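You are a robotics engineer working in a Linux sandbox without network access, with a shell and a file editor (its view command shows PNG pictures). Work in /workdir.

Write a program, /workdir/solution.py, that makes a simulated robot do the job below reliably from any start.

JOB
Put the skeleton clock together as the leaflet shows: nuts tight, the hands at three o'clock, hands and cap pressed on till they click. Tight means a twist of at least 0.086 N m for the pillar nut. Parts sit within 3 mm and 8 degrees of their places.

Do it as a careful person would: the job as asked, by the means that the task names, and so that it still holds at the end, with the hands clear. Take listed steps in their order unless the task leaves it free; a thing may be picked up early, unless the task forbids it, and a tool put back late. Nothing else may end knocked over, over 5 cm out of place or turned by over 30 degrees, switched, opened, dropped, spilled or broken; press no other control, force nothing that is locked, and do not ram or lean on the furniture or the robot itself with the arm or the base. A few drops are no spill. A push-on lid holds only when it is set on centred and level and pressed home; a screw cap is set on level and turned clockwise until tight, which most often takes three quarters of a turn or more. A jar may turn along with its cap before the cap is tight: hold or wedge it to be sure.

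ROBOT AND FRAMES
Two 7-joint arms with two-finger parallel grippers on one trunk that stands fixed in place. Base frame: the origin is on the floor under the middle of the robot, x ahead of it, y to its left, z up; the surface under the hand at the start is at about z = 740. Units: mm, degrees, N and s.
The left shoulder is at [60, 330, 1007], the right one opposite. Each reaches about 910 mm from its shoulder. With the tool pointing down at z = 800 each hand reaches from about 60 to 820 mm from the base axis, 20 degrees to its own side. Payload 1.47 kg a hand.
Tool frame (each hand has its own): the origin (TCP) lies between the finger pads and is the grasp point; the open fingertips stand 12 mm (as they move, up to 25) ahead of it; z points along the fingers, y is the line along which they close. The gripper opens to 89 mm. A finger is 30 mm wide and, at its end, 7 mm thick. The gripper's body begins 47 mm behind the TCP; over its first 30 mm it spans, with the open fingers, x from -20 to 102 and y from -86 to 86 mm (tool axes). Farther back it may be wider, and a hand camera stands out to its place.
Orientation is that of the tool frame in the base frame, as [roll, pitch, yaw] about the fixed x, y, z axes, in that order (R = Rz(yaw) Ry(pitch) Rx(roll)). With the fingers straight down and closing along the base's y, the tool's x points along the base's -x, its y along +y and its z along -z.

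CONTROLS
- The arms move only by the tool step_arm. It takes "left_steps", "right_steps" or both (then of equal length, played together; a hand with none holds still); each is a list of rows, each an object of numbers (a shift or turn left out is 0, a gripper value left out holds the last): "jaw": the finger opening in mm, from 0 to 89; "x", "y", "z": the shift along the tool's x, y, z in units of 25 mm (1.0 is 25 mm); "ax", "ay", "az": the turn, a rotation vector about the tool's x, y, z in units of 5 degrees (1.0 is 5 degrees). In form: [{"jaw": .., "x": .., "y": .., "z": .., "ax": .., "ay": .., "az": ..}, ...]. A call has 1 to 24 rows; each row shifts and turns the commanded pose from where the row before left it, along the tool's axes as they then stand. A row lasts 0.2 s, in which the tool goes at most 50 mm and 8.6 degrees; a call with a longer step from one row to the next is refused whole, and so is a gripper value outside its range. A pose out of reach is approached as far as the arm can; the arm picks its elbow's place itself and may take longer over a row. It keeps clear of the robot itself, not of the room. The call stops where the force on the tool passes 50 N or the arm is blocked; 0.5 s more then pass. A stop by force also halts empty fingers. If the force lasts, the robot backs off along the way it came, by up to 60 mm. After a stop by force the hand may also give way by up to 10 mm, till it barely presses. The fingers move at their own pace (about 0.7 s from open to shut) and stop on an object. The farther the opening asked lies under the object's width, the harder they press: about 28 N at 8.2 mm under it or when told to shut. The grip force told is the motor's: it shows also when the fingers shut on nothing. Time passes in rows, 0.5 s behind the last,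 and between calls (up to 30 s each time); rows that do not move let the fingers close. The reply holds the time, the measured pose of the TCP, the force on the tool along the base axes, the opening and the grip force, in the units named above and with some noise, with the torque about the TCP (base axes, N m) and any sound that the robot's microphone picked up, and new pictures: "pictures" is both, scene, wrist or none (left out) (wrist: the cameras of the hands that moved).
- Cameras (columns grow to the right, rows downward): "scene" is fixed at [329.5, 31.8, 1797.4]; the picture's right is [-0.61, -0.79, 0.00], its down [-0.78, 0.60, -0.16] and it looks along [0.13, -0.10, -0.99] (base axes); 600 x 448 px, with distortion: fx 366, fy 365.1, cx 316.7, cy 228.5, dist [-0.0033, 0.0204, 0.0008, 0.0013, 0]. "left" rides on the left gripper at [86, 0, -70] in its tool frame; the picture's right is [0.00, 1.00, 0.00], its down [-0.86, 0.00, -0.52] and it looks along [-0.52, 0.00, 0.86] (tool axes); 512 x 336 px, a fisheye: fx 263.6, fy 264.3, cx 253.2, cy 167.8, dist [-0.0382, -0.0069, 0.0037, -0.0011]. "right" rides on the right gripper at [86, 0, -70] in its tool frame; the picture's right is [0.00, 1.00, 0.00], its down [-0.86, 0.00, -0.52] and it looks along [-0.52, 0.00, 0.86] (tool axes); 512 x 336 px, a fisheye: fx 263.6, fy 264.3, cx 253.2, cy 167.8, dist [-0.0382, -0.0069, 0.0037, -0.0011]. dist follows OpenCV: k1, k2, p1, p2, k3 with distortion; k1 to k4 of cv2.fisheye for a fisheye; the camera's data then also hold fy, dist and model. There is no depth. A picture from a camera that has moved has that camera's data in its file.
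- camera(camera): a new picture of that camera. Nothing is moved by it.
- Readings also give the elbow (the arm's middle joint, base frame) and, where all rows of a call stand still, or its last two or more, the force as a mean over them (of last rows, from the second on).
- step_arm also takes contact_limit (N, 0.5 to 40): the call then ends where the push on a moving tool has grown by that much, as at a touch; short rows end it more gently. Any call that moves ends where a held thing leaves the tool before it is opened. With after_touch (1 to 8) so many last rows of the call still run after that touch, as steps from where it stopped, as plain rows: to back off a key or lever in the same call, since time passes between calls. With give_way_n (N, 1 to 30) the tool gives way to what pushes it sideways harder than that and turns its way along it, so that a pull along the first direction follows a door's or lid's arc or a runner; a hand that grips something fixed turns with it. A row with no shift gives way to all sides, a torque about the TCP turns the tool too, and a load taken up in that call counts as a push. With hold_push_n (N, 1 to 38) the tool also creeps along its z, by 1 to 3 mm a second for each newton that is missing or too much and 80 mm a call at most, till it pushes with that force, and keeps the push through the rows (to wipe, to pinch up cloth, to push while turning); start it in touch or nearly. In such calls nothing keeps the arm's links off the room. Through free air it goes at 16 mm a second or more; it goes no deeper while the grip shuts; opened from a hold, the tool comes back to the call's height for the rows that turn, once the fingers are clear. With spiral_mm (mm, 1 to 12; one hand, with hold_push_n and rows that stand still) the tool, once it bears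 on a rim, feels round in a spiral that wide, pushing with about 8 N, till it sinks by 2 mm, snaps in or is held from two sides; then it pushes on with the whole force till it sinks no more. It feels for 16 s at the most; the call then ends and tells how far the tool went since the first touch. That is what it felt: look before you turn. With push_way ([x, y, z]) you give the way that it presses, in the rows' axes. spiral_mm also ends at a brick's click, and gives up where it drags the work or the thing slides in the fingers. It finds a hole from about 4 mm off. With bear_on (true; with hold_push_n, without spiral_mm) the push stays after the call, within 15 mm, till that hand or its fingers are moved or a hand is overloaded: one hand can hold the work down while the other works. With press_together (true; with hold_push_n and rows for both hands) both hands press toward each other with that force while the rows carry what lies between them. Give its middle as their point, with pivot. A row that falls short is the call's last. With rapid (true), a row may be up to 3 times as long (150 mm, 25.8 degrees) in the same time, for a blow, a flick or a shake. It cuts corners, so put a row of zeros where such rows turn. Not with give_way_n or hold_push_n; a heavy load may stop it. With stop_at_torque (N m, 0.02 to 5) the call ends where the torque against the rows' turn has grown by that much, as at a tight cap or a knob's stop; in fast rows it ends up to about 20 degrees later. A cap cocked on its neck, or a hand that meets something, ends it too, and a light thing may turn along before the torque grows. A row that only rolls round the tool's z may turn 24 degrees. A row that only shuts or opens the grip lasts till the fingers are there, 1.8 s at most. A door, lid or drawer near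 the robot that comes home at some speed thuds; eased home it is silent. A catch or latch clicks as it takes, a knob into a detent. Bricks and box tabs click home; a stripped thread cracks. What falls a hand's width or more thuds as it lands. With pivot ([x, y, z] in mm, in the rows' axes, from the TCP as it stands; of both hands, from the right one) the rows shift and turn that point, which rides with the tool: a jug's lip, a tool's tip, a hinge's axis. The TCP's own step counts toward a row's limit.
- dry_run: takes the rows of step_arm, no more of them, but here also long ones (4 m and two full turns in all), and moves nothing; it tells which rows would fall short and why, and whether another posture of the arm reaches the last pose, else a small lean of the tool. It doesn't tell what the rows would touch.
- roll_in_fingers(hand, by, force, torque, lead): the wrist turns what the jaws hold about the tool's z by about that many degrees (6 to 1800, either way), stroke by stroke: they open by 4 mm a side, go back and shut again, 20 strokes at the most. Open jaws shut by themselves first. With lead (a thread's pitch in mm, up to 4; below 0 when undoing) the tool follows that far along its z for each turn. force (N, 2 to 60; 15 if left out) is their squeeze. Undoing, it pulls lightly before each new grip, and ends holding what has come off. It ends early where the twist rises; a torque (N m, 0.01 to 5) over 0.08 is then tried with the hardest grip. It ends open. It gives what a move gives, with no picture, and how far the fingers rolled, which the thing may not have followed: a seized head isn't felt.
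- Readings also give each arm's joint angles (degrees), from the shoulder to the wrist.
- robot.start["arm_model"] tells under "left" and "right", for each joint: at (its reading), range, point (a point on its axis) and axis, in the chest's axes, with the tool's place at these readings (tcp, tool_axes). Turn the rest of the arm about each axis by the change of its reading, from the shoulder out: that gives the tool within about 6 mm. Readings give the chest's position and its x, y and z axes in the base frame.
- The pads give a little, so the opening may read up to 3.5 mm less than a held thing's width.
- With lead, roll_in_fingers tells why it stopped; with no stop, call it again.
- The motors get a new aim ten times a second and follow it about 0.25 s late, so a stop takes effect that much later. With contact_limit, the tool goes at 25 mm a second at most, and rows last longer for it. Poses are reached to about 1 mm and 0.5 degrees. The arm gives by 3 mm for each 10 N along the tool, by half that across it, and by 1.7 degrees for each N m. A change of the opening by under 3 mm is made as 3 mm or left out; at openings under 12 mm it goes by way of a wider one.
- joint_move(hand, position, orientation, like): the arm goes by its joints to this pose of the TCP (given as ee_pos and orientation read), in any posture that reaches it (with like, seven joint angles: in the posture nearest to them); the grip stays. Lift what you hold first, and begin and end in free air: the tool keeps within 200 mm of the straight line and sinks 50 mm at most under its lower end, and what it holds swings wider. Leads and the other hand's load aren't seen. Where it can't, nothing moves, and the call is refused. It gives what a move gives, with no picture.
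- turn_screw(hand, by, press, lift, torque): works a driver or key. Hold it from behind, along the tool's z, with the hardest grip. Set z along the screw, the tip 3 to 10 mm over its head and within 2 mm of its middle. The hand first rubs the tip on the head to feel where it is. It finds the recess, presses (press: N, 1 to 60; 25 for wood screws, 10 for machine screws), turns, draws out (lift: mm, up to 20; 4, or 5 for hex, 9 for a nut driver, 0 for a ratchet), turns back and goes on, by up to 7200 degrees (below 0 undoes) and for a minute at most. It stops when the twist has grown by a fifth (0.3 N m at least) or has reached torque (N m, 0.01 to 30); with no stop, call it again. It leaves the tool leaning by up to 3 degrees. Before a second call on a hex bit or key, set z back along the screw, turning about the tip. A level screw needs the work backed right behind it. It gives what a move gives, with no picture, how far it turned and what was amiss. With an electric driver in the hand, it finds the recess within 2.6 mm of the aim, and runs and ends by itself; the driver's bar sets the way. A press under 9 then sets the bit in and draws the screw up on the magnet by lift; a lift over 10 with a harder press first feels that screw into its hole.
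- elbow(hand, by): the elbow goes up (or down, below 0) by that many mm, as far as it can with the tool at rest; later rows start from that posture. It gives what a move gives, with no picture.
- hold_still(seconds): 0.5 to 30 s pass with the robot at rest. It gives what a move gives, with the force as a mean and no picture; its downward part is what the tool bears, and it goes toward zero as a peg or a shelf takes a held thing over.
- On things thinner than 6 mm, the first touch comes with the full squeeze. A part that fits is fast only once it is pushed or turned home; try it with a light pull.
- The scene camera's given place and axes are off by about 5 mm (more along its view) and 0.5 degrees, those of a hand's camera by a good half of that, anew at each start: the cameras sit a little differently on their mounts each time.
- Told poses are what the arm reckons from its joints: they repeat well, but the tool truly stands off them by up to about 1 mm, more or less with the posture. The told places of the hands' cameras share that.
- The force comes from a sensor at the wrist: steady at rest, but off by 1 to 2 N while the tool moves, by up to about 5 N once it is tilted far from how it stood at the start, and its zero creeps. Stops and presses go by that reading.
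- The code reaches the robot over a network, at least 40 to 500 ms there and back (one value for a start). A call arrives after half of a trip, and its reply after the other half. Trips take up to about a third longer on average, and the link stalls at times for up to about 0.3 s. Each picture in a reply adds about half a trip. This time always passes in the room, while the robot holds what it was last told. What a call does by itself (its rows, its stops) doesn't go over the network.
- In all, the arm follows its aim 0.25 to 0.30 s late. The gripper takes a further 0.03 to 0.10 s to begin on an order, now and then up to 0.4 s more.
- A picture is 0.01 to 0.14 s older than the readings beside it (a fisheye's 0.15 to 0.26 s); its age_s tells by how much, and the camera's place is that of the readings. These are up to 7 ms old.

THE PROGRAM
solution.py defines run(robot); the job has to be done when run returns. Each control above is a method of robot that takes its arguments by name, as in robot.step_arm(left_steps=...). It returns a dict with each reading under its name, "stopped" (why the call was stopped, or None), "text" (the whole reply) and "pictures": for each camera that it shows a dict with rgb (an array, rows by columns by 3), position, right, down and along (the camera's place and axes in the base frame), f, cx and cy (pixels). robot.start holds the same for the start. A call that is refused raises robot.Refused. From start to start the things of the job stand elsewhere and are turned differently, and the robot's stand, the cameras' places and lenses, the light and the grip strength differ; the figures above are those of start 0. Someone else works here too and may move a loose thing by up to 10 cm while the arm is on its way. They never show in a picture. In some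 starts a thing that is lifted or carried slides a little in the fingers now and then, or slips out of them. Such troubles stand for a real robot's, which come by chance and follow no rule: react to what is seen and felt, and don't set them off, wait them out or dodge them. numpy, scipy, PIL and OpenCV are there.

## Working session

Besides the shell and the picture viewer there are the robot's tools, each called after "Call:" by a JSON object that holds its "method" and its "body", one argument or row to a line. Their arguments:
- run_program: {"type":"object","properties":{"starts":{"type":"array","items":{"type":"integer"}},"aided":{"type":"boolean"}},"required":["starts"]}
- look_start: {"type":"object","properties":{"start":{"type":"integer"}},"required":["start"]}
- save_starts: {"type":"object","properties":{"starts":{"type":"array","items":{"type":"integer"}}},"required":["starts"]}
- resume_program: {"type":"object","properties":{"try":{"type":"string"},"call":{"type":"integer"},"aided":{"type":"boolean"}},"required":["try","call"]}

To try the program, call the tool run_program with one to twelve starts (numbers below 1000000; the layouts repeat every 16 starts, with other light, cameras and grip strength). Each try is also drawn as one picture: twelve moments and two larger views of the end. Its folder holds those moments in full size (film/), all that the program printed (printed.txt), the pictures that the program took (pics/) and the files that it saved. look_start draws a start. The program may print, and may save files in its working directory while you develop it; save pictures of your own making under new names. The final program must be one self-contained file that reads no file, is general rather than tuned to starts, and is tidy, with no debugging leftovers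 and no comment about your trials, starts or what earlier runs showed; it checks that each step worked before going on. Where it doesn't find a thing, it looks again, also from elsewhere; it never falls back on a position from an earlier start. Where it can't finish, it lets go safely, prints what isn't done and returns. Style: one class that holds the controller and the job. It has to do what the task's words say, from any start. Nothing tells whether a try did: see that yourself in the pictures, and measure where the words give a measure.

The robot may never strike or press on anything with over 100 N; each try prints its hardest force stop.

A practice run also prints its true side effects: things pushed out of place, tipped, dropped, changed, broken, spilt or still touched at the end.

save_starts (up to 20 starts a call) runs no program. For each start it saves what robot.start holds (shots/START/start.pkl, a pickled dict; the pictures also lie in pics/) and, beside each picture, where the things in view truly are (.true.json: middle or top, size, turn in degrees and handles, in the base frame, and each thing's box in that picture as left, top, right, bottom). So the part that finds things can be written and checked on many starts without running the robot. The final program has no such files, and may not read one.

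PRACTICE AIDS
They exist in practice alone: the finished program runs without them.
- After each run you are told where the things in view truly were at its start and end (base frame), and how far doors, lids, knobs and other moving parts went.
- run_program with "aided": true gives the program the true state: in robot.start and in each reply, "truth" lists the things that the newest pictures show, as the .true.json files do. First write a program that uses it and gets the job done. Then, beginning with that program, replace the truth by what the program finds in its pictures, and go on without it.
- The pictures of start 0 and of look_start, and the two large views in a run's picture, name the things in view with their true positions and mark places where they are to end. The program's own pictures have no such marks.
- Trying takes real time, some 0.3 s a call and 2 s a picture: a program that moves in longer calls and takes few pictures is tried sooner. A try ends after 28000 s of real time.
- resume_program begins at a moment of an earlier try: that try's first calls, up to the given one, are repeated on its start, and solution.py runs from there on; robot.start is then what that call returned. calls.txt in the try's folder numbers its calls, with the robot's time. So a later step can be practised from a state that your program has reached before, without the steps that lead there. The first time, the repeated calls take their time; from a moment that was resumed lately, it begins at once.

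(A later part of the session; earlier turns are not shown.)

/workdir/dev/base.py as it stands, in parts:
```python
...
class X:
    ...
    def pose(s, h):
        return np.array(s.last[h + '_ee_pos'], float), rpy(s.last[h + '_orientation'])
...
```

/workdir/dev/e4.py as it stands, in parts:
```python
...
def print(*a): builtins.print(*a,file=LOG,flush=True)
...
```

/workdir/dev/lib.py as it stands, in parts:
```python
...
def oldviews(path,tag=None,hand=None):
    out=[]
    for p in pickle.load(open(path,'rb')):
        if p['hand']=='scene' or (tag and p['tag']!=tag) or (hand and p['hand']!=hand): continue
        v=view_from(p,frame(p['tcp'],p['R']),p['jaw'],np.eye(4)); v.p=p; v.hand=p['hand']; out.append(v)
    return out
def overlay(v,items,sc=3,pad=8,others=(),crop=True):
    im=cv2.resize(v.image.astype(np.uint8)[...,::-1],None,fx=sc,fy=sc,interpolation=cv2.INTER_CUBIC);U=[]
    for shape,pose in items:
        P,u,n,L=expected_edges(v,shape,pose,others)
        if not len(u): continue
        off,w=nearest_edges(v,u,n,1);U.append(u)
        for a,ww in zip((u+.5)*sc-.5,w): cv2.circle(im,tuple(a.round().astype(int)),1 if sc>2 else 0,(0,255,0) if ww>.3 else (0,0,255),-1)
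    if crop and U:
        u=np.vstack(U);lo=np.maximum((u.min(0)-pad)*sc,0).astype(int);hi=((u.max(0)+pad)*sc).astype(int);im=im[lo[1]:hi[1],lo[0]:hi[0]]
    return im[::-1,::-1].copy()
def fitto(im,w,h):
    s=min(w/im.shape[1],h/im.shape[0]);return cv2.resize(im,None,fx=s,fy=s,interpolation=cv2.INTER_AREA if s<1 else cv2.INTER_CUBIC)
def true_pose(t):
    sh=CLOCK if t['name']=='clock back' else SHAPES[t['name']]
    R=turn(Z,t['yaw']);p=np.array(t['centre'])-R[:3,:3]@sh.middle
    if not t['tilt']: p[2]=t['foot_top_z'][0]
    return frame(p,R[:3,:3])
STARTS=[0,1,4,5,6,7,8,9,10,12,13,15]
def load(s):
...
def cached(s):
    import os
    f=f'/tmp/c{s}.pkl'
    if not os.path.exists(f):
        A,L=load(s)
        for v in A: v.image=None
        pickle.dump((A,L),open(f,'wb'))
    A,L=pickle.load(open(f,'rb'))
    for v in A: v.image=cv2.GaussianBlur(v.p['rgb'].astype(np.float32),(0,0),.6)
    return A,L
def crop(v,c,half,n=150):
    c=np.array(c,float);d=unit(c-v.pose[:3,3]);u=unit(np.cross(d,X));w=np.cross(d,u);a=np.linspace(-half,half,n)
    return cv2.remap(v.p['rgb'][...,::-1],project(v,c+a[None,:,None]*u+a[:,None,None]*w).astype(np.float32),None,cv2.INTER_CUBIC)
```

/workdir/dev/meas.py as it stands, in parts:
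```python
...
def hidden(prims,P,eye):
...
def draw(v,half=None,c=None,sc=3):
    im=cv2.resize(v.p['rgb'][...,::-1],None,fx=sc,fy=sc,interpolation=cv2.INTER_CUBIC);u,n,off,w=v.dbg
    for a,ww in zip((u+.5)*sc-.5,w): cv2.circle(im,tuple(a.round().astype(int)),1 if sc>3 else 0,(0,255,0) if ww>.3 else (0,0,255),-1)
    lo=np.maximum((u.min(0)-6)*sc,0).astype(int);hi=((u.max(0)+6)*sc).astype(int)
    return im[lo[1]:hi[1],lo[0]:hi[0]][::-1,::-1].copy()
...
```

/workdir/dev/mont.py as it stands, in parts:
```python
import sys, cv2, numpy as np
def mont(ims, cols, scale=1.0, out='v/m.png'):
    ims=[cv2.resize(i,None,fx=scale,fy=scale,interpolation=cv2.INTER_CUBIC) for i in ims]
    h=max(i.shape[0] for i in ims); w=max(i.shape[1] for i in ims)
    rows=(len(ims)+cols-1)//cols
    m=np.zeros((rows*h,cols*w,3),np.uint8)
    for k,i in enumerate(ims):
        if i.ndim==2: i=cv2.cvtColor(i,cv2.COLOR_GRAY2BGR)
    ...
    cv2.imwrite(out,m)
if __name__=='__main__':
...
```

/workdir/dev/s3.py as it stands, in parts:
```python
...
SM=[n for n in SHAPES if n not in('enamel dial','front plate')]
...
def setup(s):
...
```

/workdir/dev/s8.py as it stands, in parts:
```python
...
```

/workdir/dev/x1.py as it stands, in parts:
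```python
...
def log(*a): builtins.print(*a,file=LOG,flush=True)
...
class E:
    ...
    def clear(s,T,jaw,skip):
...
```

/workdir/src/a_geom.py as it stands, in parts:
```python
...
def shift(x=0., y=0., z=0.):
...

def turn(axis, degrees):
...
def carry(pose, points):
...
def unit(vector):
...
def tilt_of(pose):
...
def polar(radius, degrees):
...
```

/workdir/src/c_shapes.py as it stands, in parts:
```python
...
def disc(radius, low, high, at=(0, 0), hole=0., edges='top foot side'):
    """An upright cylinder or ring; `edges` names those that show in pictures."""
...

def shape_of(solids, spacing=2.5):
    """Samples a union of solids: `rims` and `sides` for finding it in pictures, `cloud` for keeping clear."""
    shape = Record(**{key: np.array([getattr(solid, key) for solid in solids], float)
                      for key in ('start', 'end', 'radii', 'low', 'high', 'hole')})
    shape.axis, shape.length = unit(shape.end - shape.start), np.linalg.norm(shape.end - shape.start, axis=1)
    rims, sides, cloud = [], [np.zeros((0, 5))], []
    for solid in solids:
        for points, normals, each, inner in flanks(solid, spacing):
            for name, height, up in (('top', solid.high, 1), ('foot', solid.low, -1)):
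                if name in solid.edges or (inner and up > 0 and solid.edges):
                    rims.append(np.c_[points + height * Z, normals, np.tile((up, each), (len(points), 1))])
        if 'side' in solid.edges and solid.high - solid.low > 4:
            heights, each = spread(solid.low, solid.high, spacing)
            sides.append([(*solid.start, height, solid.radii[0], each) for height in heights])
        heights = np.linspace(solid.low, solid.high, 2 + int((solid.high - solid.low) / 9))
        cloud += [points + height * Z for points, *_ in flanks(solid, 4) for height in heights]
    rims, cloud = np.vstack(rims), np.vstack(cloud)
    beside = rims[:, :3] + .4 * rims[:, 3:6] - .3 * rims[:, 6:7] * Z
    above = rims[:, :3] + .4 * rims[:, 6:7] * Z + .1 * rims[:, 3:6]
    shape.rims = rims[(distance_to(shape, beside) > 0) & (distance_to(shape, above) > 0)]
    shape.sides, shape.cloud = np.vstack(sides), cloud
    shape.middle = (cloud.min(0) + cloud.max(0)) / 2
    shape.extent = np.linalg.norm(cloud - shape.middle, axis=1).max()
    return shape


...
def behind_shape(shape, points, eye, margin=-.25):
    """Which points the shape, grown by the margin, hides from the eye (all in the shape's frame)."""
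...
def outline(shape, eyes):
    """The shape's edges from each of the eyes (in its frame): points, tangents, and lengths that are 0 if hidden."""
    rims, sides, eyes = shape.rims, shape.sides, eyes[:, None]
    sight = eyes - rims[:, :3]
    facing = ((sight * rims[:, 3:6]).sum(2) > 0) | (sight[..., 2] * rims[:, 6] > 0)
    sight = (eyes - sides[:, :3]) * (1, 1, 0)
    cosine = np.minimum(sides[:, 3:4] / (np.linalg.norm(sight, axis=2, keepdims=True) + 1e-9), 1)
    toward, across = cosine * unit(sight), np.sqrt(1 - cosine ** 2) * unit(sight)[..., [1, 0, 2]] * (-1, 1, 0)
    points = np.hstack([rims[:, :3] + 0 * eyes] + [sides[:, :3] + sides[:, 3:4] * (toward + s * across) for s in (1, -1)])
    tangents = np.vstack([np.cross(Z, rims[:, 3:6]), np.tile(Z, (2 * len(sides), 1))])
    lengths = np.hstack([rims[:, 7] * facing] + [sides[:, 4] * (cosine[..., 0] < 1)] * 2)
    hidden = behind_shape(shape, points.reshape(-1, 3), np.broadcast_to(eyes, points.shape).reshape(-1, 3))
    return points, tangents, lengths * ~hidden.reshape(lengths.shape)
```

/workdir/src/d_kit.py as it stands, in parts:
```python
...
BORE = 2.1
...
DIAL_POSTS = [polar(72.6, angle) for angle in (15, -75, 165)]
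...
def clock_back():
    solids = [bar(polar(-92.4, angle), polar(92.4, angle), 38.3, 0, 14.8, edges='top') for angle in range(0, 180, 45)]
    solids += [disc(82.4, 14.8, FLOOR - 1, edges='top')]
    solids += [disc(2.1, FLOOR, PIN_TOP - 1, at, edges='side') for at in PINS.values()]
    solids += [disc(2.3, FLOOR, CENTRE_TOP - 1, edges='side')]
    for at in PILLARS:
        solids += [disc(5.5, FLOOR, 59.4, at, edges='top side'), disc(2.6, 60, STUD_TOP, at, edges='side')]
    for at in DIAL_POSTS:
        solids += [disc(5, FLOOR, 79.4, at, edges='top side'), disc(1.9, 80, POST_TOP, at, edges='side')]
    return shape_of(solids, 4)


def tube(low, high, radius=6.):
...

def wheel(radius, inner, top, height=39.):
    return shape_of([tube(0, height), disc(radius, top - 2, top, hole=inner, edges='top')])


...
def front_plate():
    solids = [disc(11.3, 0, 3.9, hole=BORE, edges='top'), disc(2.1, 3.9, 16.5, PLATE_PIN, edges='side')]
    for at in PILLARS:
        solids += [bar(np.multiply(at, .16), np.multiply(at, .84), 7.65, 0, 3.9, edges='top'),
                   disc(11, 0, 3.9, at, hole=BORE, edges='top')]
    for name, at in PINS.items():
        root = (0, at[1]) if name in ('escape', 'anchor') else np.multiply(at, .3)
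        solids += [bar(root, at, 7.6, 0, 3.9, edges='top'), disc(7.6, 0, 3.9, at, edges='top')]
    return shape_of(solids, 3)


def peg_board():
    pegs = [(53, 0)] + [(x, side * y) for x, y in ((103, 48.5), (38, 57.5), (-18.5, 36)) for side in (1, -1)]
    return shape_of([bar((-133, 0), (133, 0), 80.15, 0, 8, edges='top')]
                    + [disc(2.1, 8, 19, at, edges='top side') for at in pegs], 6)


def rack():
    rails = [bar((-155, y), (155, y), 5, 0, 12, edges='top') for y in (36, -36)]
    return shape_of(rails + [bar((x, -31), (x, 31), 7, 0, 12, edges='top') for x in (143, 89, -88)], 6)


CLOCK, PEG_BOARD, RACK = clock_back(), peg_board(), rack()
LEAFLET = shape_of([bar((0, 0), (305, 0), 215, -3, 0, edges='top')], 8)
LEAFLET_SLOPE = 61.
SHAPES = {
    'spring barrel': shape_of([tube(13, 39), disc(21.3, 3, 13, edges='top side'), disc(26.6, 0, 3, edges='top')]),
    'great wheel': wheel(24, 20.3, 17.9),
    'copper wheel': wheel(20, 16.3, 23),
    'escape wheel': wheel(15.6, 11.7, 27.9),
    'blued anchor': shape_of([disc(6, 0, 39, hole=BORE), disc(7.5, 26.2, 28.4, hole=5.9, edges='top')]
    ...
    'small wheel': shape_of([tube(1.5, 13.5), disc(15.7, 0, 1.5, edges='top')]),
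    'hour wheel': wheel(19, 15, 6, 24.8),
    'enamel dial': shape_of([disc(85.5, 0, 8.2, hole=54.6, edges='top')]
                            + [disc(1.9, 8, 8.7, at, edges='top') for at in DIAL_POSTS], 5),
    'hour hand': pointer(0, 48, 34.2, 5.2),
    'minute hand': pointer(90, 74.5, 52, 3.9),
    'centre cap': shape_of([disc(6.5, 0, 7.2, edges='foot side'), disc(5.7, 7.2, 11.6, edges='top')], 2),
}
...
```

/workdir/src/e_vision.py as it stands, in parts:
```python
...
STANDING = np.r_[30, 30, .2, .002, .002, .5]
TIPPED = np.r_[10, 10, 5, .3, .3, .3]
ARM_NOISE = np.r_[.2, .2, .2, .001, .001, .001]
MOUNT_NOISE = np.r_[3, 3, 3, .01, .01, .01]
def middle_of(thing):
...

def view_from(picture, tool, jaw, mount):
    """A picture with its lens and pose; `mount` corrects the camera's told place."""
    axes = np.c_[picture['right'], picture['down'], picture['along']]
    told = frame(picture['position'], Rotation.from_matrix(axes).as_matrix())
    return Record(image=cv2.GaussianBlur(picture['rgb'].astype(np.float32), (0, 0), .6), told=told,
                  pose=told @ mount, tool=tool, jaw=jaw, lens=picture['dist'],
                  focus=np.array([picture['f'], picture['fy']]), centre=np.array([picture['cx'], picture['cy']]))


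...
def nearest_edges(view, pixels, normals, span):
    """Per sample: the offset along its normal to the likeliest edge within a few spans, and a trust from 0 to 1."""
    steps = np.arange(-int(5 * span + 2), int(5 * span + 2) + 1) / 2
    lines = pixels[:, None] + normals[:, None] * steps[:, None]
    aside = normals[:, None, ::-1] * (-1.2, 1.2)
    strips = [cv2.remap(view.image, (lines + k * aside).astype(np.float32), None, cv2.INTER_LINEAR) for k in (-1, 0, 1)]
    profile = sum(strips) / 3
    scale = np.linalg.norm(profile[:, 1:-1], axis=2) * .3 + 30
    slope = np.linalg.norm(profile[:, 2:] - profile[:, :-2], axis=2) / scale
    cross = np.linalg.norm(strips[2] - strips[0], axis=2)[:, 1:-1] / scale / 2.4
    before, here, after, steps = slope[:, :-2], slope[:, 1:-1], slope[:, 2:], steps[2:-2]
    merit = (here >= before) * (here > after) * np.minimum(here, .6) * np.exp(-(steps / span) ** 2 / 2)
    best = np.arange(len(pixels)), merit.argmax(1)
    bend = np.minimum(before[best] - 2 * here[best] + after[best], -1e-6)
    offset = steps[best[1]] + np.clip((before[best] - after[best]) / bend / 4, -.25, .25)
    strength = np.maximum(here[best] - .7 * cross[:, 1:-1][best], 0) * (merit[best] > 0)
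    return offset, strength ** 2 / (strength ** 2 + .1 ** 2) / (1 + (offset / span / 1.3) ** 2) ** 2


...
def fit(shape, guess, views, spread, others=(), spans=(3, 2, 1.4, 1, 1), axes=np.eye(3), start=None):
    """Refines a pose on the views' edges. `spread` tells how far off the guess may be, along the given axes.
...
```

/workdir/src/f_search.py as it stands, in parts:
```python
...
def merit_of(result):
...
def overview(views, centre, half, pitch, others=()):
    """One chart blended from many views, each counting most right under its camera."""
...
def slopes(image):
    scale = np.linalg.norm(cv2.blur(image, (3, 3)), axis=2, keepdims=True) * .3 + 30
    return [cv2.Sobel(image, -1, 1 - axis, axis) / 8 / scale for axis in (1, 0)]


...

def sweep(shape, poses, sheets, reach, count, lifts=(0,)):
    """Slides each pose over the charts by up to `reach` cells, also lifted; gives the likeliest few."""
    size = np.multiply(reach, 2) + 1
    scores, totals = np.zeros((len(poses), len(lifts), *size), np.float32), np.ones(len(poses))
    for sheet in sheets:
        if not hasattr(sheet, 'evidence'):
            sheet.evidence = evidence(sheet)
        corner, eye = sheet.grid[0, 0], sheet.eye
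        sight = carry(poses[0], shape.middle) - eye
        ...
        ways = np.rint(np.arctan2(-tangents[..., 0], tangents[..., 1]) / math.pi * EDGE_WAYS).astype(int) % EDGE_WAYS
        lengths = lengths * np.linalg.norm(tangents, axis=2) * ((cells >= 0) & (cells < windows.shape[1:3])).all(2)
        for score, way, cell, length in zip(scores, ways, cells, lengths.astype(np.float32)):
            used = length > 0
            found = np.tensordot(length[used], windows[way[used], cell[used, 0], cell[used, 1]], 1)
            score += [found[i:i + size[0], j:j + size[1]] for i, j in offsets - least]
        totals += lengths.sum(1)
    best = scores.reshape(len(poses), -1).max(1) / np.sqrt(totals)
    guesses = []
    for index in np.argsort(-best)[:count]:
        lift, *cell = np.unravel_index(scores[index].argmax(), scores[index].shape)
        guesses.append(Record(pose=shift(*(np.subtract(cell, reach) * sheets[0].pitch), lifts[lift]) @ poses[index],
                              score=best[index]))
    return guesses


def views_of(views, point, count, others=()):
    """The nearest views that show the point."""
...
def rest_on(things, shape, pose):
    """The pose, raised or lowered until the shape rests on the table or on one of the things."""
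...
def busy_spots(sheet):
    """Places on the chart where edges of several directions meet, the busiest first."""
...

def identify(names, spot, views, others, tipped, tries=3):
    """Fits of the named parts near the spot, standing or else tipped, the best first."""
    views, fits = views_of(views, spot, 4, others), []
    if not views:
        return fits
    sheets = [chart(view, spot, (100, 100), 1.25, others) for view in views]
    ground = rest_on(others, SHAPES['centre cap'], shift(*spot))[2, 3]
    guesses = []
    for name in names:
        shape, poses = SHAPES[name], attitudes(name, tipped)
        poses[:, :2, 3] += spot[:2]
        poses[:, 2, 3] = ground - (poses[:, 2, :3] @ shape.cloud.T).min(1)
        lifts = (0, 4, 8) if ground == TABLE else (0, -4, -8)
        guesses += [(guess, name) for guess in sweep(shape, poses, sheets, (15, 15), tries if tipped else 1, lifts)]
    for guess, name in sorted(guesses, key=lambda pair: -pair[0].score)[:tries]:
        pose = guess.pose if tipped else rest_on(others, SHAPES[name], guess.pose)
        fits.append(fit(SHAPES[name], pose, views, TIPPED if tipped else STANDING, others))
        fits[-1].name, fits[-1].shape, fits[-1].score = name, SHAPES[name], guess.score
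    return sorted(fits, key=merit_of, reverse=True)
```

```bash
cd /workdir && python3 - <<'E'
s=open('src/c_shapes.py').read()
s=s.replace('''                if name in solid.edges or (inner and up > 0 and solid.edges):
                    rims.append(np.c_[points + height * Z, normals, np.tile((up, each), (len(points), 1))])
''','''                if name in solid.edges or tumbles:
                    plain = name in solid.edges or (inner and up > 0)
                    rims.append(np.c_[points + height * Z, normals, np.tile((up, each, plain), (len(points), 1))])
''').replace("def shape_of(solids, spacing=2.5):","def shape_of(solids, spacing=2.5, tumbles=True):")
s=s.replace('''`cloud` for keeping clear."""''','''`cloud` for keeping clear.

    A shape that tumbles also gets the rims that show only from the side or from below."""''')
s=s.replace('''    facing = ((sight * rims[:, 3:6]).sum(2) > 0) | (sight[..., 2] * rims[:, 6] > 0)
''','''    flank, face = (sight * rims[:, 3:6]).sum(2) > 0, sight[..., 2] * rims[:, 6] > 0
    facing = (flank | face) & ((rims[:, 8] > 0) | (unit(sight)[..., 2] < .5))
''')
s=s.replace('''    hidden = behind_shape(shape, points.reshape(-1, 3), np.broadcast_to(eyes, points.shape).reshape(-1, 3))
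    return points, tangents, lengths * ~hidden.reshape(lengths.shape)
''','''    shown = lengths > 0
    lengths[shown] *= ~behind_shape(shape, points[shown], np.broadcast_to(eyes, points.shape)[shown])
    return points, tangents, lengths
''')
open('src/c_shapes.py','w').write(s)
s=open('src/d_kit.py').read()
s=s.replace("return shape_of(solids, 4)","return shape_of(solids, 4, False)").replace("return shape_of(solids, 3)","return shape_of(solids, 3, False)").replace("for at in pegs], 6)","for at in pegs], 6, False)").replace("(143, 89, -88)], 6)","(143, 89, -88)], 6, False)").replace("edges='top')], 8)","edges='top')], 8, False)").replace("for at in DIAL_POSTS], 5)","for at in DIAL_POSTS], 5, False)")
s=s.replace('''def wheel(radius, inner, top, height=39.):
    return shape_of([tube(0, height), disc(radius, top - 2, top, hole=inner, edges='top')])
''','''def wheel(radius, inner, top, height=39., pinion=0.):
    hub = disc(7.4, top - 2 - pinion, top, hole=5.9, edges='')
    return shape_of([tube(0, height), disc(radius, top - 2, top, hole=inner, edges='top')] + [hub] * (pinion > 0))
''').replace("wheel(20, 16.3, 23)","wheel(20, 16.3, 23, pinion=6.5)").replace("wheel(15.6, 11.7, 27.9)","wheel(15.6, 11.7, 27.9, pinion=7.5)")
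s=s.replace("disc(6.5, 0, 7.2, edges='foot side'), disc(5.7, 7.2, 11.6, edges='top')], 2)","disc(6.7, 0, 7.2, hole=BORE, edges='foot side'), disc(5.7, 7.2, 11.8, edges='top side')], 2)")
open('src/d_kit.py','w').write(s)
s=open('src/c_shapes.py').read()
s=s.replace("if name in solid.edges or tumbles:\n                    plain = name in solid.edges or (inner and up > 0)","plain = name in solid.edges or (inner and up > 0)\n                if plain or (tumbles and solid.edges):")
open('src/c_shapes.py','w').write(s)
s=open('src/f_search.py').read()
s=s.replace('''    guesses = []
    for index in np.argsort(-best)[:count]:
''','''    guesses, left = [], best.copy()
    while len(guesses) < count and left.max() > -np.inf:
        index = left.argmax()
        left[np.einsum('nij,ij->n', poses[:, :3, :3], poses[index, :3, :3]) > 1 + 2 * polar(1, apart)[0]] = -np.inf
''').replace("def sweep(shape, poses, sheets, reach, count, lifts=(0,)):","def sweep(shape, poses, sheets, reach, count, lifts=(0,), apart=7):").replace("tries if tipped else 1, lifts)]","tries if tipped else 1, lifts, 25)]")
s=s.replace('''        fits[-1].name''','''        if tipped:
            rested = rest_on(others, SHAPES[name], fits[-1].pose)
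            fits[-1].share -= .03 * max(abs(rested[2, 3] - fits[-1].pose[2, 3]) - 2.5, 0)
        fits[-1].name''')
open('src/f_search.py','w').write(s)
E
sed -n '/^def shape_of/,/^    rims, cloud/p' src/c_shapes.py
export OMP_NUM_THREADS=1 OPENBLAS_NUM_THREADS=1; (python3 dev/s8.py v/m.png 0 1 4 5 6 7 > /tmp/o1 2>&1 & python3 dev/s8.py v/m2.png 8 9 10 12 13 15 > /tmp/o2 2>&1; wait); cat /tmp/o1 /tmp/o2
```

```text
def shape_of(solids, spacing=2.5, tumbles=True):
    """Samples a union of solids: `rims` and `sides` for finding it in pictures, `cloud` for keeping clear.

    A shape that tumbles also gets the rims that show only from the side or from below."""
    shape = Record(**{key: np.array([getattr(solid, key) for solid in solids], float)
                      for key in ('start', 'end', 'radii', 'low', 'high', 'hole')})
    shape.axis, shape.length = unit(shape.end - shape.start), np.linalg.norm(shape.end - shape.start, axis=1)
    rims, sides, cloud = [], [np.zeros((0, 5))], []
    for solid in solids:
        for points, normals, each, inner in flanks(solid, spacing):
            for name, height, up in (('top', solid.high, 1), ('foot', solid.low, -1)):
                plain = name in solid.edges or (inner and up > 0)
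                if plain or (tumbles and solid.edges):
                    rims.append(np.c_[points + height * Z, normals, np.tile((up, each, plain), (len(points), 1))])
        if 'side' in solid.edges and solid.high - solid.low > 4:
            heights, each = spread(solid.low, solid.high, spacing)
            sides.append([(*solid.start, height, solid.radii[0], each) for height in heights])
        heights = np.linspace(solid.low, solid.high, 2 + int((solid.high - solid.low) / 9))
        cloud += [points + height * Z for points, *_ in flanks(solid, 4) for height in heights]
    rims, cloud = np.vstack(rims), np.vstack(cloud)
0 hour wheel 27:
    surve 0.8s tilt 27 0.63/10.2 err [2. 1. 1.] rest -1.5 alt [(151, 4.6), (13, 2.8)] standing hour wheel 2.8
    close 0.5s tilt 26 0.59/9.4 err [2. 2. 1.] rest -1.3 alt [(157, 2.0), (179, 1.5)] standing hour wheel 3.0
1 pillar nut 27:
    surve 0.4s tilt 27 0.68/7.9 err [-0. -0.  1.] rest -1.2 alt [(152, 7.9), (153, 7.8)] standing pillar nut 2.3
    close 0.3s tilt 154 0.60/5.9 err [ 0. -0.  0.] rest 0.1 alt [(26, 5.5), (26, 5.3)] standing pillar nut 3.5
4 spring barrel 13:
    surve 1.0s tilt 13 0.42/4.2 err [-1. -2.  5.] rest -3.8 alt [(14, -4.4)] standing spring barrel 0.2
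    close 0.7s tilt 14 0.45/5.7 err [-1. -0.  1.] rest 0.4 alt [(15, -3.7)] standing spring barrel 1.4
5 pillar nut 90:
    surve 0.4s tilt 92 0.61/5.9 err [-0. -1.  0.] rest -0.4 alt [(87, 5.9), (170, 1.1)] standing centre cap 1.2
    close 0.3s tilt 91 0.67/7.1 err [-0. -1.  0.] rest -0.4 alt [(88, 6.7), (98, 5.3)] standing pillar nut 1.1
6 blued anchor 73:
    surve 1.5s tilt 73 0.48/5.0 err [ 1. -0.  5.] rest -3.2 alt [(107, 1.0), (82, -1.0)] standing minute hand 1.1
    close 1.0s tilt 73 0.47/5.1 err [ 2. -1.  2.] rest -0.9 alt [(155, -0.7)] standing centre cap 0.5
6 hour hand 90:
    surve 0.6s tilt 85 0.46/4.0 err [-0.  1. -2.] rest 2.8 alt [(101, 2.4), (122, 1.9)] standing minute hand 2.6
    close 0.4s tilt 94 0.44/4.0 err [-1.  1. -1.] rest 1.8 alt [(114, 2.6), (93, -1.3)] standing minute hand 1.4
7 pillar nut 44:
    surve 0.5s tilt 42 0.56/5.3 err [-0.  1.  2.] rest -2.4 alt [(137, 5.2), (143, 4.4)] standing minute hand 2.2
    close 0.3s tilt 135 0.59/6.1 err [-0.  1. -0.] rest 0.4 alt [(44, 5.7), (173, -1.8)] standing minute hand 0.6
8 copper wheel 56:
    surve 0.9s tilt 61 0.43/4.3 err [2. 0. 3.] rest -2.1 alt [(107, 1.1), (76, -1.3)] standing centre cap 0.9
    close 0.6s tilt 57 0.38/2.6 err [-1.  1. -2.] rest 2.1 alt [(108, -0.9), (133, -1.0)] standing centre cap -0.4
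9 blued anchor 90:
    surve 1.4s tilt 91 0.45/4.1 err [-1.  1.  1.] rest 1.1 alt [(177, -0.3), (87, -0.4)] standing centre cap 1.5
    close 1.0s tilt 89 0.50/5.8 err [-1.  1. -1.] rest 2.1 alt [(94, 0.9), (93, 0.3)] standing centre cap 1.6
10 pillar nut 90:
    surve 0.4s tilt 90 0.55/4.7 err [ 0.  0. -0.] rest -0.1 alt [(90, 4.7), (76, 4.3)] standing pillar nut 1.2
    close 0.3s tilt 89 0.62/5.8 err [-1. -2.  4.] rest -4.5 alt [(89, 5.4), (74, 2.8)] standing centre cap 1.0
10 centre cap 90:
    surve 0.4s tilt 169 0.34/0.7 err [0. 1. 4.] rest -4.2 alt [] standing centre cap 2.7
    close 0.3s tilt 165 0.46/3.1 err [0. 0. 0.] rest -0.0 alt [] standing centre cap 1.3
12 copper wheel 56:
    surve 0.7s tilt 57 0.49/6.2 err [2. 0. 1.] rest -1.3 alt [(123, 4.7), (88, 2.0)] standing minute hand 0.1
    close 0.6s tilt 57 0.46/5.6 err [ 1. -2.  2.] rest -1.7 alt [(124, 2.2), (71, 1.1)] standing hour hand -0.3
13 great wheel 44:
    surve 0.8s tilt 43 0.48/6.8 err [1. 0. 2.] rest -2.0 alt [(137, 5.8), (144, 2.0)] standing minute hand -0.8
    close 0.6s tilt 136 0.45/6.6 err [-2.  1. -2.] rest 0.8 alt [(44, 5.1), (43, -0.7)] standing minute hand -1.9
15 escape wheel 86:
    surve 0.7s tilt 89 0.47/5.1 err [-1.  1.  4.] rest -3.1 alt [(69, 1.2), (75, 1.0)] standing minute hand 0.6
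    close 0.6s tilt 87 0.49/6.1 err [-1.  2.  2.] rest -1.4 alt [(91, 0.4), (93, 0.3)] standing centre cap -0.3
```

```bash
cd /workdir && cat > dev/s9.py <<'E'
from s3 import *
A,L,O=setup(10);t=[t for t in L if t['name']=='centre cap'][0];print(t);c=np.array(t['centre'])
V=[v for v in A if v.tag=='close centre cap']+views_of([v for v in A if v.tag=='survey'],c,3)
ims=[crop(v,c,14,280) for v in V];print([(v.pose[:3,3]-c).round() for v in V])
B=oldviews('runs/008_start2/shots.pkl')
for v in B:
    if 'centre cap' in v.p['tag']:
        v.pose=v.told@v.p['mount'];tt=[t for t in v.p['truth'] if t['name']=='centre cap']
        if tt: ims.append(crop(v,tt[0]['centre'],14,280))
A,L,O=setup(13);t=[t for t in L if t['name']=='great wheel'][0];c=np.array(t['centre'])
ims+=[crop(v,c,30,280) for v in [v for v in A if v.tag=='close great wheel']+views_of([v for v in A if v.tag=='survey'],c,5)]
mont(ims,6)
E
python3 dev/s9.py
```

```text
{'name': 'centre cap', 'centre': [565.0, -151.0, 747.0], 'size': [14.0, 14.0, 13.0], 'yaw': -5.0, 'tilt': 90, 'foot_top_z': [739.0, 755.0]}
[array([-52.,  57., 175.]), array([ 29.,  11., 176.]), array([ -5., -75., 175.]), array([-14., -38., 259.]), array([105., -38., 259.]), array([-13., 122., 259.])]
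```

View /workdir/v/m.png

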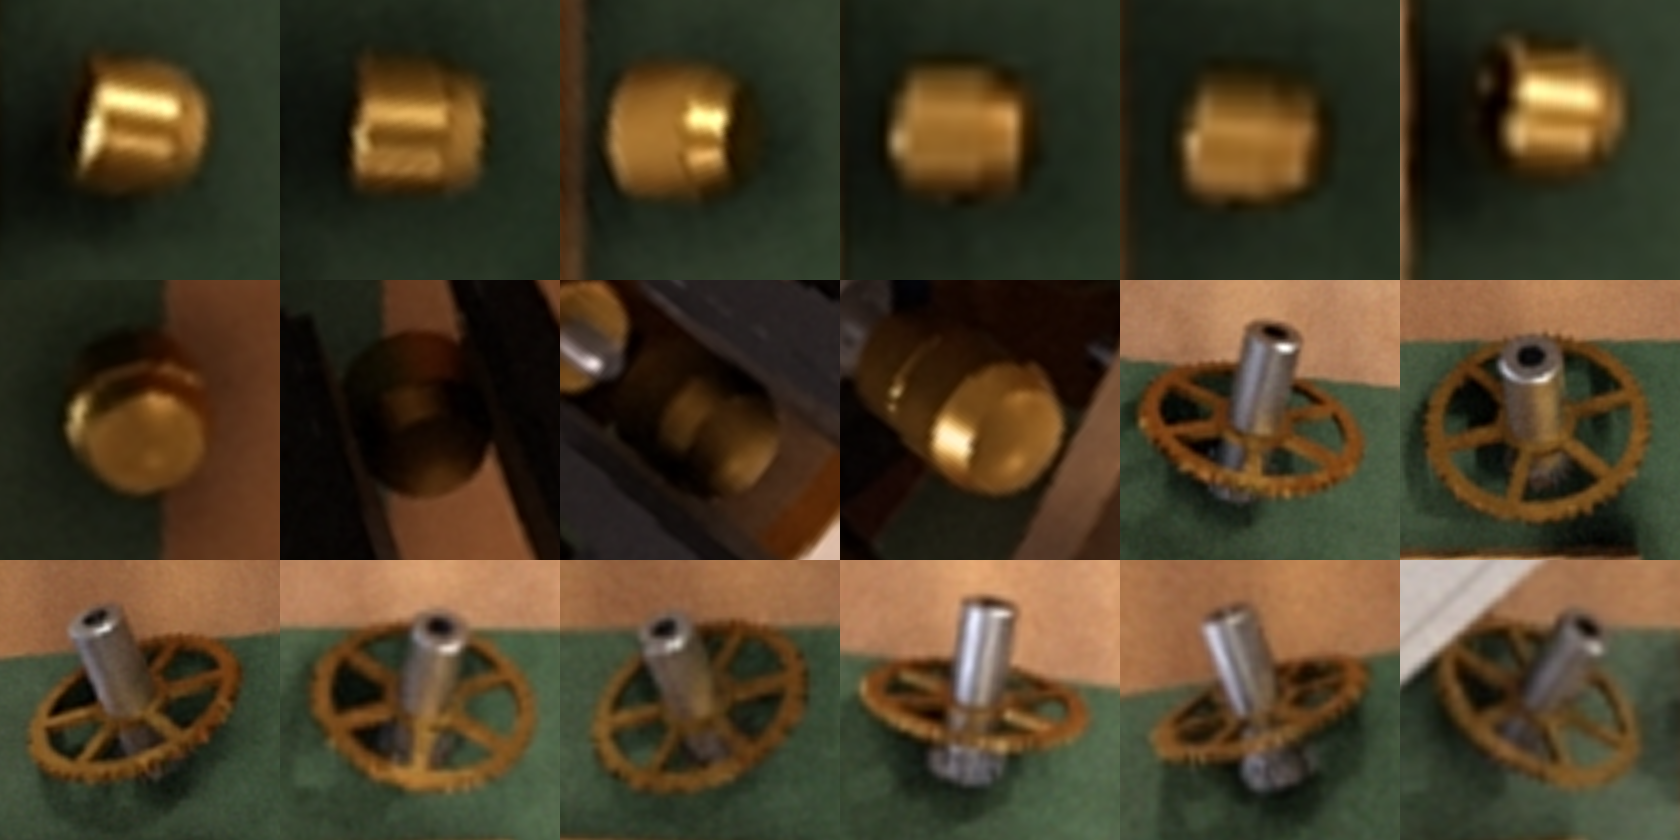

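```bash
cd /workdir && python3 - <<'E'
s=open('src/d_kit.py').read()
s=s.replace('''def wheel(radius, inner, top, height=39., pinion=0.):
    hub = disc(7.4, top - 2 - pinion, top, hole=5.9, edges='')
    return shape_of([tube(0, height), disc(radius, top - 2, top, hole=inner, edges='top')] + [hub] * (pinion > 0))
''','''def wheel(radius, inner, top, *pinion, height=39.):
    return shape_of([tube(0, height), disc(radius, top - 2, top, hole=inner, edges='top'), *pinion])
''').replace("wheel(20, 16.3, 23, pinion=6.5)","wheel(20, 16.3, 23, disc(7.4, 14.5, 21, hole=BORE, edges='side'))").replace("wheel(15.6, 11.7, 27.9, pinion=7.5)","wheel(15.6, 11.7, 27.9, disc(7.2, 19, 26, hole=BORE, edges='side'))").replace("wheel(24, 20.3, 17.9)","wheel(24, 20.3, 17.9, disc(8.4, 0, 5, hole=BORE, edges='side'))").replace("6, 24.8)","6, height=24.8)")
s=s.replace("disc(6.7, 0, 7.2, hole=BORE, edges='foot side'), disc(5.7, 7.2, 11.8, edges='top side')], 2)","disc(6.7, 0, 8, edges='foot side'), disc(5.6, 8, 12.1, edges='top side')], 2)")
open('src/d_kit.py','w').write(s)
s=open('src/f_search.py').read()
s=s.replace('''        fits.append(fit(SHAPES[name], pose, views, TIPPED if tipped else STANDING, others))
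        if tipped:
            rested = rest_on(others, SHAPES[name], fits[-1].pose)
            fits[-1].share -= .03 * max(abs(rested[2, 3] - fits[-1].pose[2, 3]) - 2.5, 0)
        fits[-1].name, fits[-1].shape, fits[-1].score = name, SHAPES[name], guess.score
''','''        fits.append(settle(name, pose, views, others, TIPPED if tipped else STANDING))
''')
s=s.replace('''def identify(''','''def settle(name, guess, views, others, spread):
    """Fits a loose part. Its share allows each view a little slack, and drops if the part would not rest there."""
    shape = SHAPES[name]
    result = fit(shape, guess, views, spread, others)
    singles = [fit(shape, result.pose, [view], VIEW_SLACK, others, (1.4, 1)) for view in views]
    result.share = sum(single.share * single.length for single in singles) / (sum(s.length for s in singles) + 1e-9)
    result.share -= .03 * max(abs(rest_on(others, shape, result.pose)[2, 3] - result.pose[2, 3]) - 3, 0)
    result.name, result.shape = name, shape
    return result


def identify(''')
open('src/f_search.py','w').write(s)
s=open('src/e_vision.py').read()
s=s.replace("ARM_NOISE =","VIEW_SLACK = np.r_[.5, .5, .5, .001, .001, .001]\nARM_NOISE =")
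open('src/e_vision.py','w').write(s)
E
cat > dev/s10.py <<'E'
from s3 import *
A,L,O=setup(10);O=O[1:3];t=[t for t in L if t['name']=='centre cap'][0];c=np.array(t['centre']);ims=[]
for tag in('close centre cap','survey'):
  V=views_of([v for v in A if v.tag==tag],c,3)
  for a,b in((-95,90),(85,90),(0,0),(0,180)):
    p=shift(*c)@turn(Z,a)@turn(Y,b)@shift(z=-6.3);r=settle('centre cap',p,V,O,TIPPED);print(a,b,tilt_of(r.pose),r.share,merit_of(r),middle_of(r)-c)
    ims+=[fitto(overlay(w,[(r.shape,r.pose)],8,others=O),220,220) for w in V]
mont(ims,6)
E
export OMP_NUM_THREADS=1 OPENBLAS_NUM_THREADS=1; python3 dev/s10.py;  (python3 dev/s8.py v/m3.png 0 1 4 5 6 7 > /tmp/o1 2>&1 & python3 dev/s8.py v/m2.png 8 9 10 12 13 15 > /tmp/o2 2>&1; wait); cat /tmp/o1 /tmp/o2
```

```text
-95 90 88.97326186390556 0.5164952792150138 3.9877269837391025 [0.98 0.66 0.35]
85 90 90.20443194567794 0.37648242117501024 1.3928080838003116 [0.6  0.82 0.41]
0 0 3.6666563652103115 0.470792923111744 2.772205934086661 [0.21 0.45 2.57]
0 180 173.7584299413975 0.4863271018335763 3.2935785429995796 [0.81 0.13 0.28]
-95 90 93.6239362773045 0.4350290885630903 2.01379540520359 [1.55 1.   1.84]
85 90 84.25725085473282 0.4206223700798151 1.7924678707594242 [0.5  1.37 1.64]
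0 0 10.16900991051874 0.4795965539101383 2.397938072161905 [0.33 1.59 0.01]
0 180 166.8765429685899 0.4789734919019203 2.605213976528446 [-0.02  1.37  1.38]
0 hour wheel 27:
    surve 1.0s tilt 27 0.70/12.4 err [2. 1. 1.] rest -1.5 alt [(151, 5.2), (13, 3.1)] standing hour wheel 3.7
    close 0.7s tilt 26 0.62/10.2 err [2. 2. 1.] rest -1.3 alt [(179, 3.2), (157, 3.0)] standing hour wheel 3.3
1 pillar nut 27:
    surve 0.6s tilt 26 0.76/9.5 err [-0. -0.  1.] rest -1.1 alt [(154, 9.5), (152, 9.4)] standing pillar nut 2.7
    close 0.4s tilt 154 0.76/9.1 err [ 0. -0.  0.] rest 0.1 alt [(26, 9.0), (26, 8.8)] standing pillar nut 4.6
4 spring barrel 13:
    surve 1.2s tilt 13 0.52/7.6 err [-1. -2.  5.] rest -3.8 alt [(14, -3.1)] standing spring barrel 1.2
    close 0.9s tilt 14 0.51/7.8 err [-1. -0.  1.] rest 0.4 alt [(15, -2.4)] standing spring barrel 2.2
5 pillar nut 90:
    surve 0.6s tilt 88 0.62/6.1 err [-0. -1.  0.] rest -0.4 alt [(91, 6.0), (99, 5.2)] standing pillar nut 1.3
    close 0.4s tilt 91 0.69/7.5 err [-0. -1.  0.] rest -0.4 alt [(88, 7.5), (98, 5.9)] standing pillar nut 1.3
6 blued anchor 73:
    surve 1.6s tilt 73 0.53/6.3 err [ 1. -0.  5.] rest -3.2 alt [(107, 1.8), (82, -0.4)] standing minute hand 1.2
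    close 1.2s tilt 73 0.59/8.5 err [ 2. -1.  2.] rest -0.9 alt [(155, -0.1)] standing centre cap 1.5
6 hour hand 90:
    surve 0.7s tilt 85 0.51/5.3 err [-0.  1. -2.] rest 2.8 alt [(101, 4.3), (122, 2.5)] standing minute hand 3.3
    close 0.5s tilt 94 0.46/4.5 err [-1.  1. -1.] rest 1.8 alt [(114, 3.1), (93, -1.0)] standing minute hand 2.1
7 pillar nut 44:
    surve 0.5s tilt 41 0.66/7.4 err [-0.  1.  2.] rest -2.6 alt [(137, 7.2), (140, 6.1)] standing minute hand 2.6
    close 0.4s tilt 135 0.66/7.6 err [-0.  1. -0.] rest 0.4 alt [(44, 7.4), (173, -1.2)] standing minute hand 2.0
8 copper wheel 56:
    surve 1.3s tilt 61 0.43/4.6 err [2. 0. 3.] rest -2.1 alt [(107, 1.3), (133, -0.6)] standing centre cap 1.0
    close 0.9s tilt 57 0.39/2.9 err [-1.  1. -2.] rest 2.0 alt [(108, -0.7), (134, -0.9)] standing centre cap -0.8
9 blued anchor 90:
    surve 1.7s tilt 91 0.47/4.8 err [-1.  1.  1.] rest 1.1 alt [(87, 0.3), (177, 0.2)] standing centre cap 2.2
    close 1.2s tilt 89 0.59/8.6 err [-1.  1. -1.] rest 2.1 alt [(94, 1.3), (93, 1.1)] standing centre cap 1.4
10 pillar nut 90:
    surve 0.5s tilt 90 0.59/5.4 err [ 0.  0. -0.] rest -0.1 alt [(90, 5.3), (76, 5.0)] standing pillar nut 1.4
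    close 0.4s tilt 89 0.65/6.4 err [-1. -2.  4.] rest -4.5 alt [(89, 6.4), (74, 3.0)] standing centre cap 1.4
10 centre cap 90:
    surve 0.5s tilt 169 0.50/3.3 err [1. 2. 1.] rest -0.7 alt [] standing centre cap 2.7
    close 0.4s tilt 168 0.53/4.1 err [0. 0. 0.] rest 0.0 alt [] standing centre cap 1.8
12 copper wheel 56:
    surve 1.1s tilt 57 0.49/6.5 err [2. 0. 1.] rest -1.3 alt [(107, 2.9), (131, 2.9)] standing hour hand 0.5
    close 0.9s tilt 60 0.37/2.7 err [1. 0. 4.] rest -3.2 alt [(124, 1.9), (71, 1.0)] standing pillar nut -0.1
13 great wheel 44:
    surve 1.2s tilt 43 0.51/7.8 err [1. 0. 2.] rest -1.4 alt [(137, 5.1), (74, -0.4)] standing minute hand -0.6
    close 0.9s tilt 44 0.54/9.0 err [1. 1. 1.] rest -0.8 alt [(135, 6.4), (148, -0.0)] standing minute hand -1.5
15 escape wheel 86:
    surve 0.9s tilt 90 0.49/6.3 err [-1.  1.  3.] rest -3.0 alt [(73, 1.9), (70, 1.5)] standing minute hand 1.1
    close 0.7s tilt 87 0.53/8.1 err [-1.  2.  2.] rest -1.5 alt [(93, 0.2), (153, -2.3)] standing centre cap -0.4
```

View /workdir/v/m.png

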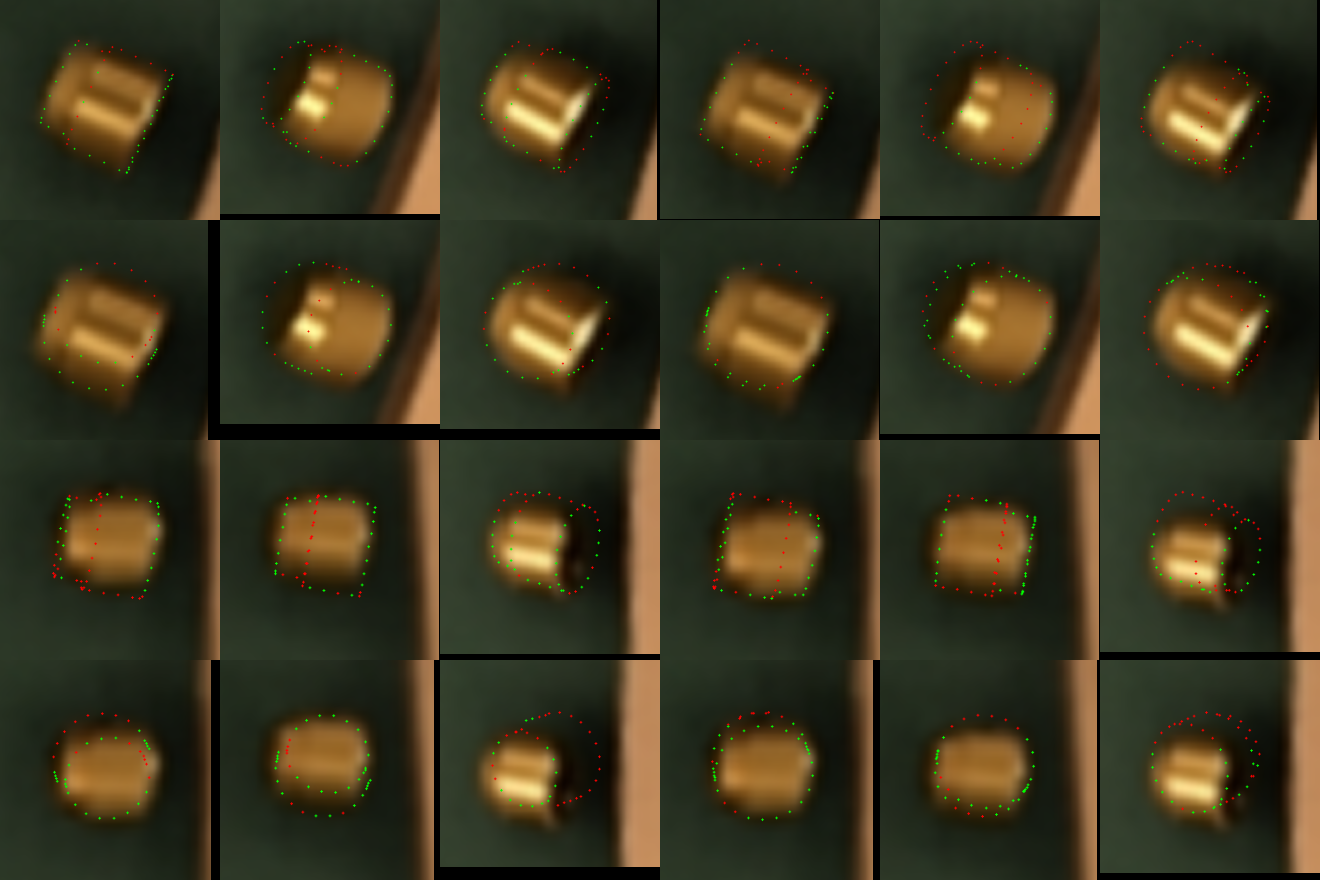

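```bash
cd /workdir && python3 - <<'E'
s=open('src/e_vision.py').read()
s=s.replace('''    return Record(image=cv2.GaussianBlur(picture['rgb'].astype(np.float32), (0, 0), .6), told=told,
''','''    return Record(image=contrast_of(picture['rgb']), told=told,
''').replace('''def view_from(''','''def contrast_of(rgb):
    """The picture in logarithms, with colour counting more than brightness, so that shade and glare count little."""
    levels = np.log(cv2.GaussianBlur(rgb.astype(np.float32), (0, 0), .6) + DARK)
    grey = levels.mean(2, keepdims=True)
    return GREY * grey + TINT * cv2.GaussianBlur(levels - grey, (0, 0), TB)


def view_from(''')
s=s.replace('''    scale = np.linalg.norm(profile[:, 1:-1], axis=2) * .3 + 30
''','').replace("axis=2) / scale\n","axis=2)\n").replace("[:, 1:-1] / scale / 2.4","[:, 1:-1] / 2.4")
s=s.replace("LOOSE =","DARK, GREY, TINT, TB = 58, 1.9, 1.9, .1\nLOOSE =",1)
open('src/e_vision.py','w').write(s)
s=open('src/f_search.py').read()
s=s.replace('''    scale = np.linalg.norm(cv2.blur(image, (3, 3)), axis=2, keepdims=True) * .3 + 30
''','').replace("/ 8 / scale","/ 8")
open('src/f_search.py','w').write(s)
s=open('dev/lib.py').read()
s=s.replace("v.image=cv2.GaussianBlur(v.p['rgb'].astype(np.float32),(0,0),.6)","v.image=contrast_of(v.p['rgb'])").replace("cv2.resize(v.image.astype(np.uint8)[...,::-1]","cv2.resize(v.p['rgb'][...,::-1]")
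open('dev/lib.py','w').write(s)
E
cat > dev/s11.py <<'E'
import lib
from s3 import *
import os
if sys.argv[1]=='make':
  for s in STARTS:
    A,L,O=setup(s);V=[v for v in A if v.tag=='survey'];S,b=busy_spots(overview(V,np.array([620.,0,750]),H,2,O));O=[o for o in O if o.name not in('enamel dial','front plate')];cases=[]
    for t in L:
        c=np.array(t['centre'])
        if not t['tilt']: cases.append(('T','survey',t['name'],true_pose(t),0));continue
        R=identify([t['name']],c*(1,1,0)+(0,0,750),V,O,True,6);p=R[0].pose
        if t['name']=='centre cap': p=shift(*c)@turn(Z,-95)@turn(Y,90)@shift(z=-6.3);R+=[Record(pose=shift(*c)@turn(Z,a)@turn(Y,b)@shift(z=-6.3)) for a,b in((85,90),(0,0),(0,180))]
        for tag in('survey','close '+t['name']):
            cases.append(('t',tag,t['name'],p,1));cases+=[('a',tag,t['name'],r.pose,1) for r in R if abs(r.pose[:3,2]@p[:3,2])<.9 or (r.pose[:3,2]@p[:3,2]<0 and t['name']!='pillar nut')][-4:]
    F=[]
    for p,k in zip(S,b):
        if k<.06 or p[0]<260 or abs(p[1])>520: continue
        F+=[r for r in identify(SM,p,V,O,False,2) if min(np.linalg.norm(middle_of(r)-t['centre']) for t in L)>35]
    cases+=[('F','survey',r.name,r.pose,0) for r in sorted(F,key=merit_of)[-6:]]
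    pickle.dump(cases,open(f'/tmp/k{s}.pkl','wb'))
else:
  for arg in sys.argv[1:]:
    lib.DARK,lib.GREY,lib.TINT,lib.TB=map(float,arg.split(','));res={k:[] for k in 'TtF'};mg=[];cap=[];capf=[];dv=[]
    for s in STARTS:
        A,L,O=setup(s);O=[o for o in O if o.name not in('enamel dial','front plate')];cur=None
        for kind,tag,name,p,tip in pickle.load(open(f'/tmp/k{s}.pkl','rb')):
            W=views_of([v for v in A if v.tag==tag],carry(p,SHAPES[name].middle),4,O);r=settle(name,p,W,O,TIPPED if tip else STANDING);m=merit_of(r)
            if kind=='a':
                if r.pose[:3,2]@cur.pose[:3,2]<.9: mg[-1][0]=min(mg[-1][0],merit_of(cur)-m)
                continue
            res[kind].append((r.share,m))
            if kind=='t': cur=r;mg.append([9,f'{s}{name[:3]}{tag[0]}'])
            if name=='centre cap' and not tip: (cap if kind=='T' else capf).append(m)
    T,t,F=(np.array(res[k]) for k in 'TtF');mg.sort()
    print(arg,'T',np.percentile(T[:,0],[5,50]),'t',np.percentile(t[:,0],[10,50]),'F',np.percentile(F[:,0],[50,95]),'cap',np.percentile(cap,[0,50]),np.percentile(capf,[50,100]),[f'{b} {a:.1f}' for a,b in mg[:5]],flush=True)
E
export OMP_NUM_THREADS=1 OPENBLAS_NUM_THREADS=1; time python3 dev/s11.py make; (python3 dev/s11.py 58,1.9,1.9,.1 25,1.4,1.4,.1 25,1,3,.1 25,.7,4,.6  > /tmp/o1 2>&1 & python3 dev/s11.py 58,1.4,4,.1 12,.8,2,.5 25,1,4.5,.5 58,1.4,7,.5 > /tmp/o2 2>&1; wait); cat /tmp/o1 /tmp/o2
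```

```text
Traceback (most recent call last):
  File "/workdir/dev/s11.py", line 34, in <module>
    print(arg,'T',np.percentile(T[:,0],[5,50]),'t',np.percentile(t[:,0],[10,50]),'F',np.percentile(F[:,0],[50,95]),'cap',np.percentile(cap,[0,50]),np.percentile(capf,[50,100]),[f'{b} {a:.1f}' for a,b in mg[:5]],flush=True)
                                                                                                                                                   ~~~~~~~~~~~~~^^^^^^^^^^^^^^^
IndexError: index -1 is out of bounds for axis 0 with size 0
Traceback (most recent call last):
  File "/workdir/dev/s11.py", line 34, in <module>
    print(arg,'T',np.percentile(T[:,0],[5,50]),'t',np.percentile(t[:,0],[10,50]),'F',np.percentile(F[:,0],[50,95]),'cap',np.percentile(cap,[0,50]),np.percentile(capf,[50,100]),[f'{b} {a:.1f}' for a,b in mg[:5]],flush=True)
                                                                                                                                                   ~~~~~~~~~~~~~^^^^^^^^^^^^^^^
IndexError: index -1 is out of bounds for axis 0 with size 0
real	2m23.527s
user	2m23.325s
sys	0m0.593s
```

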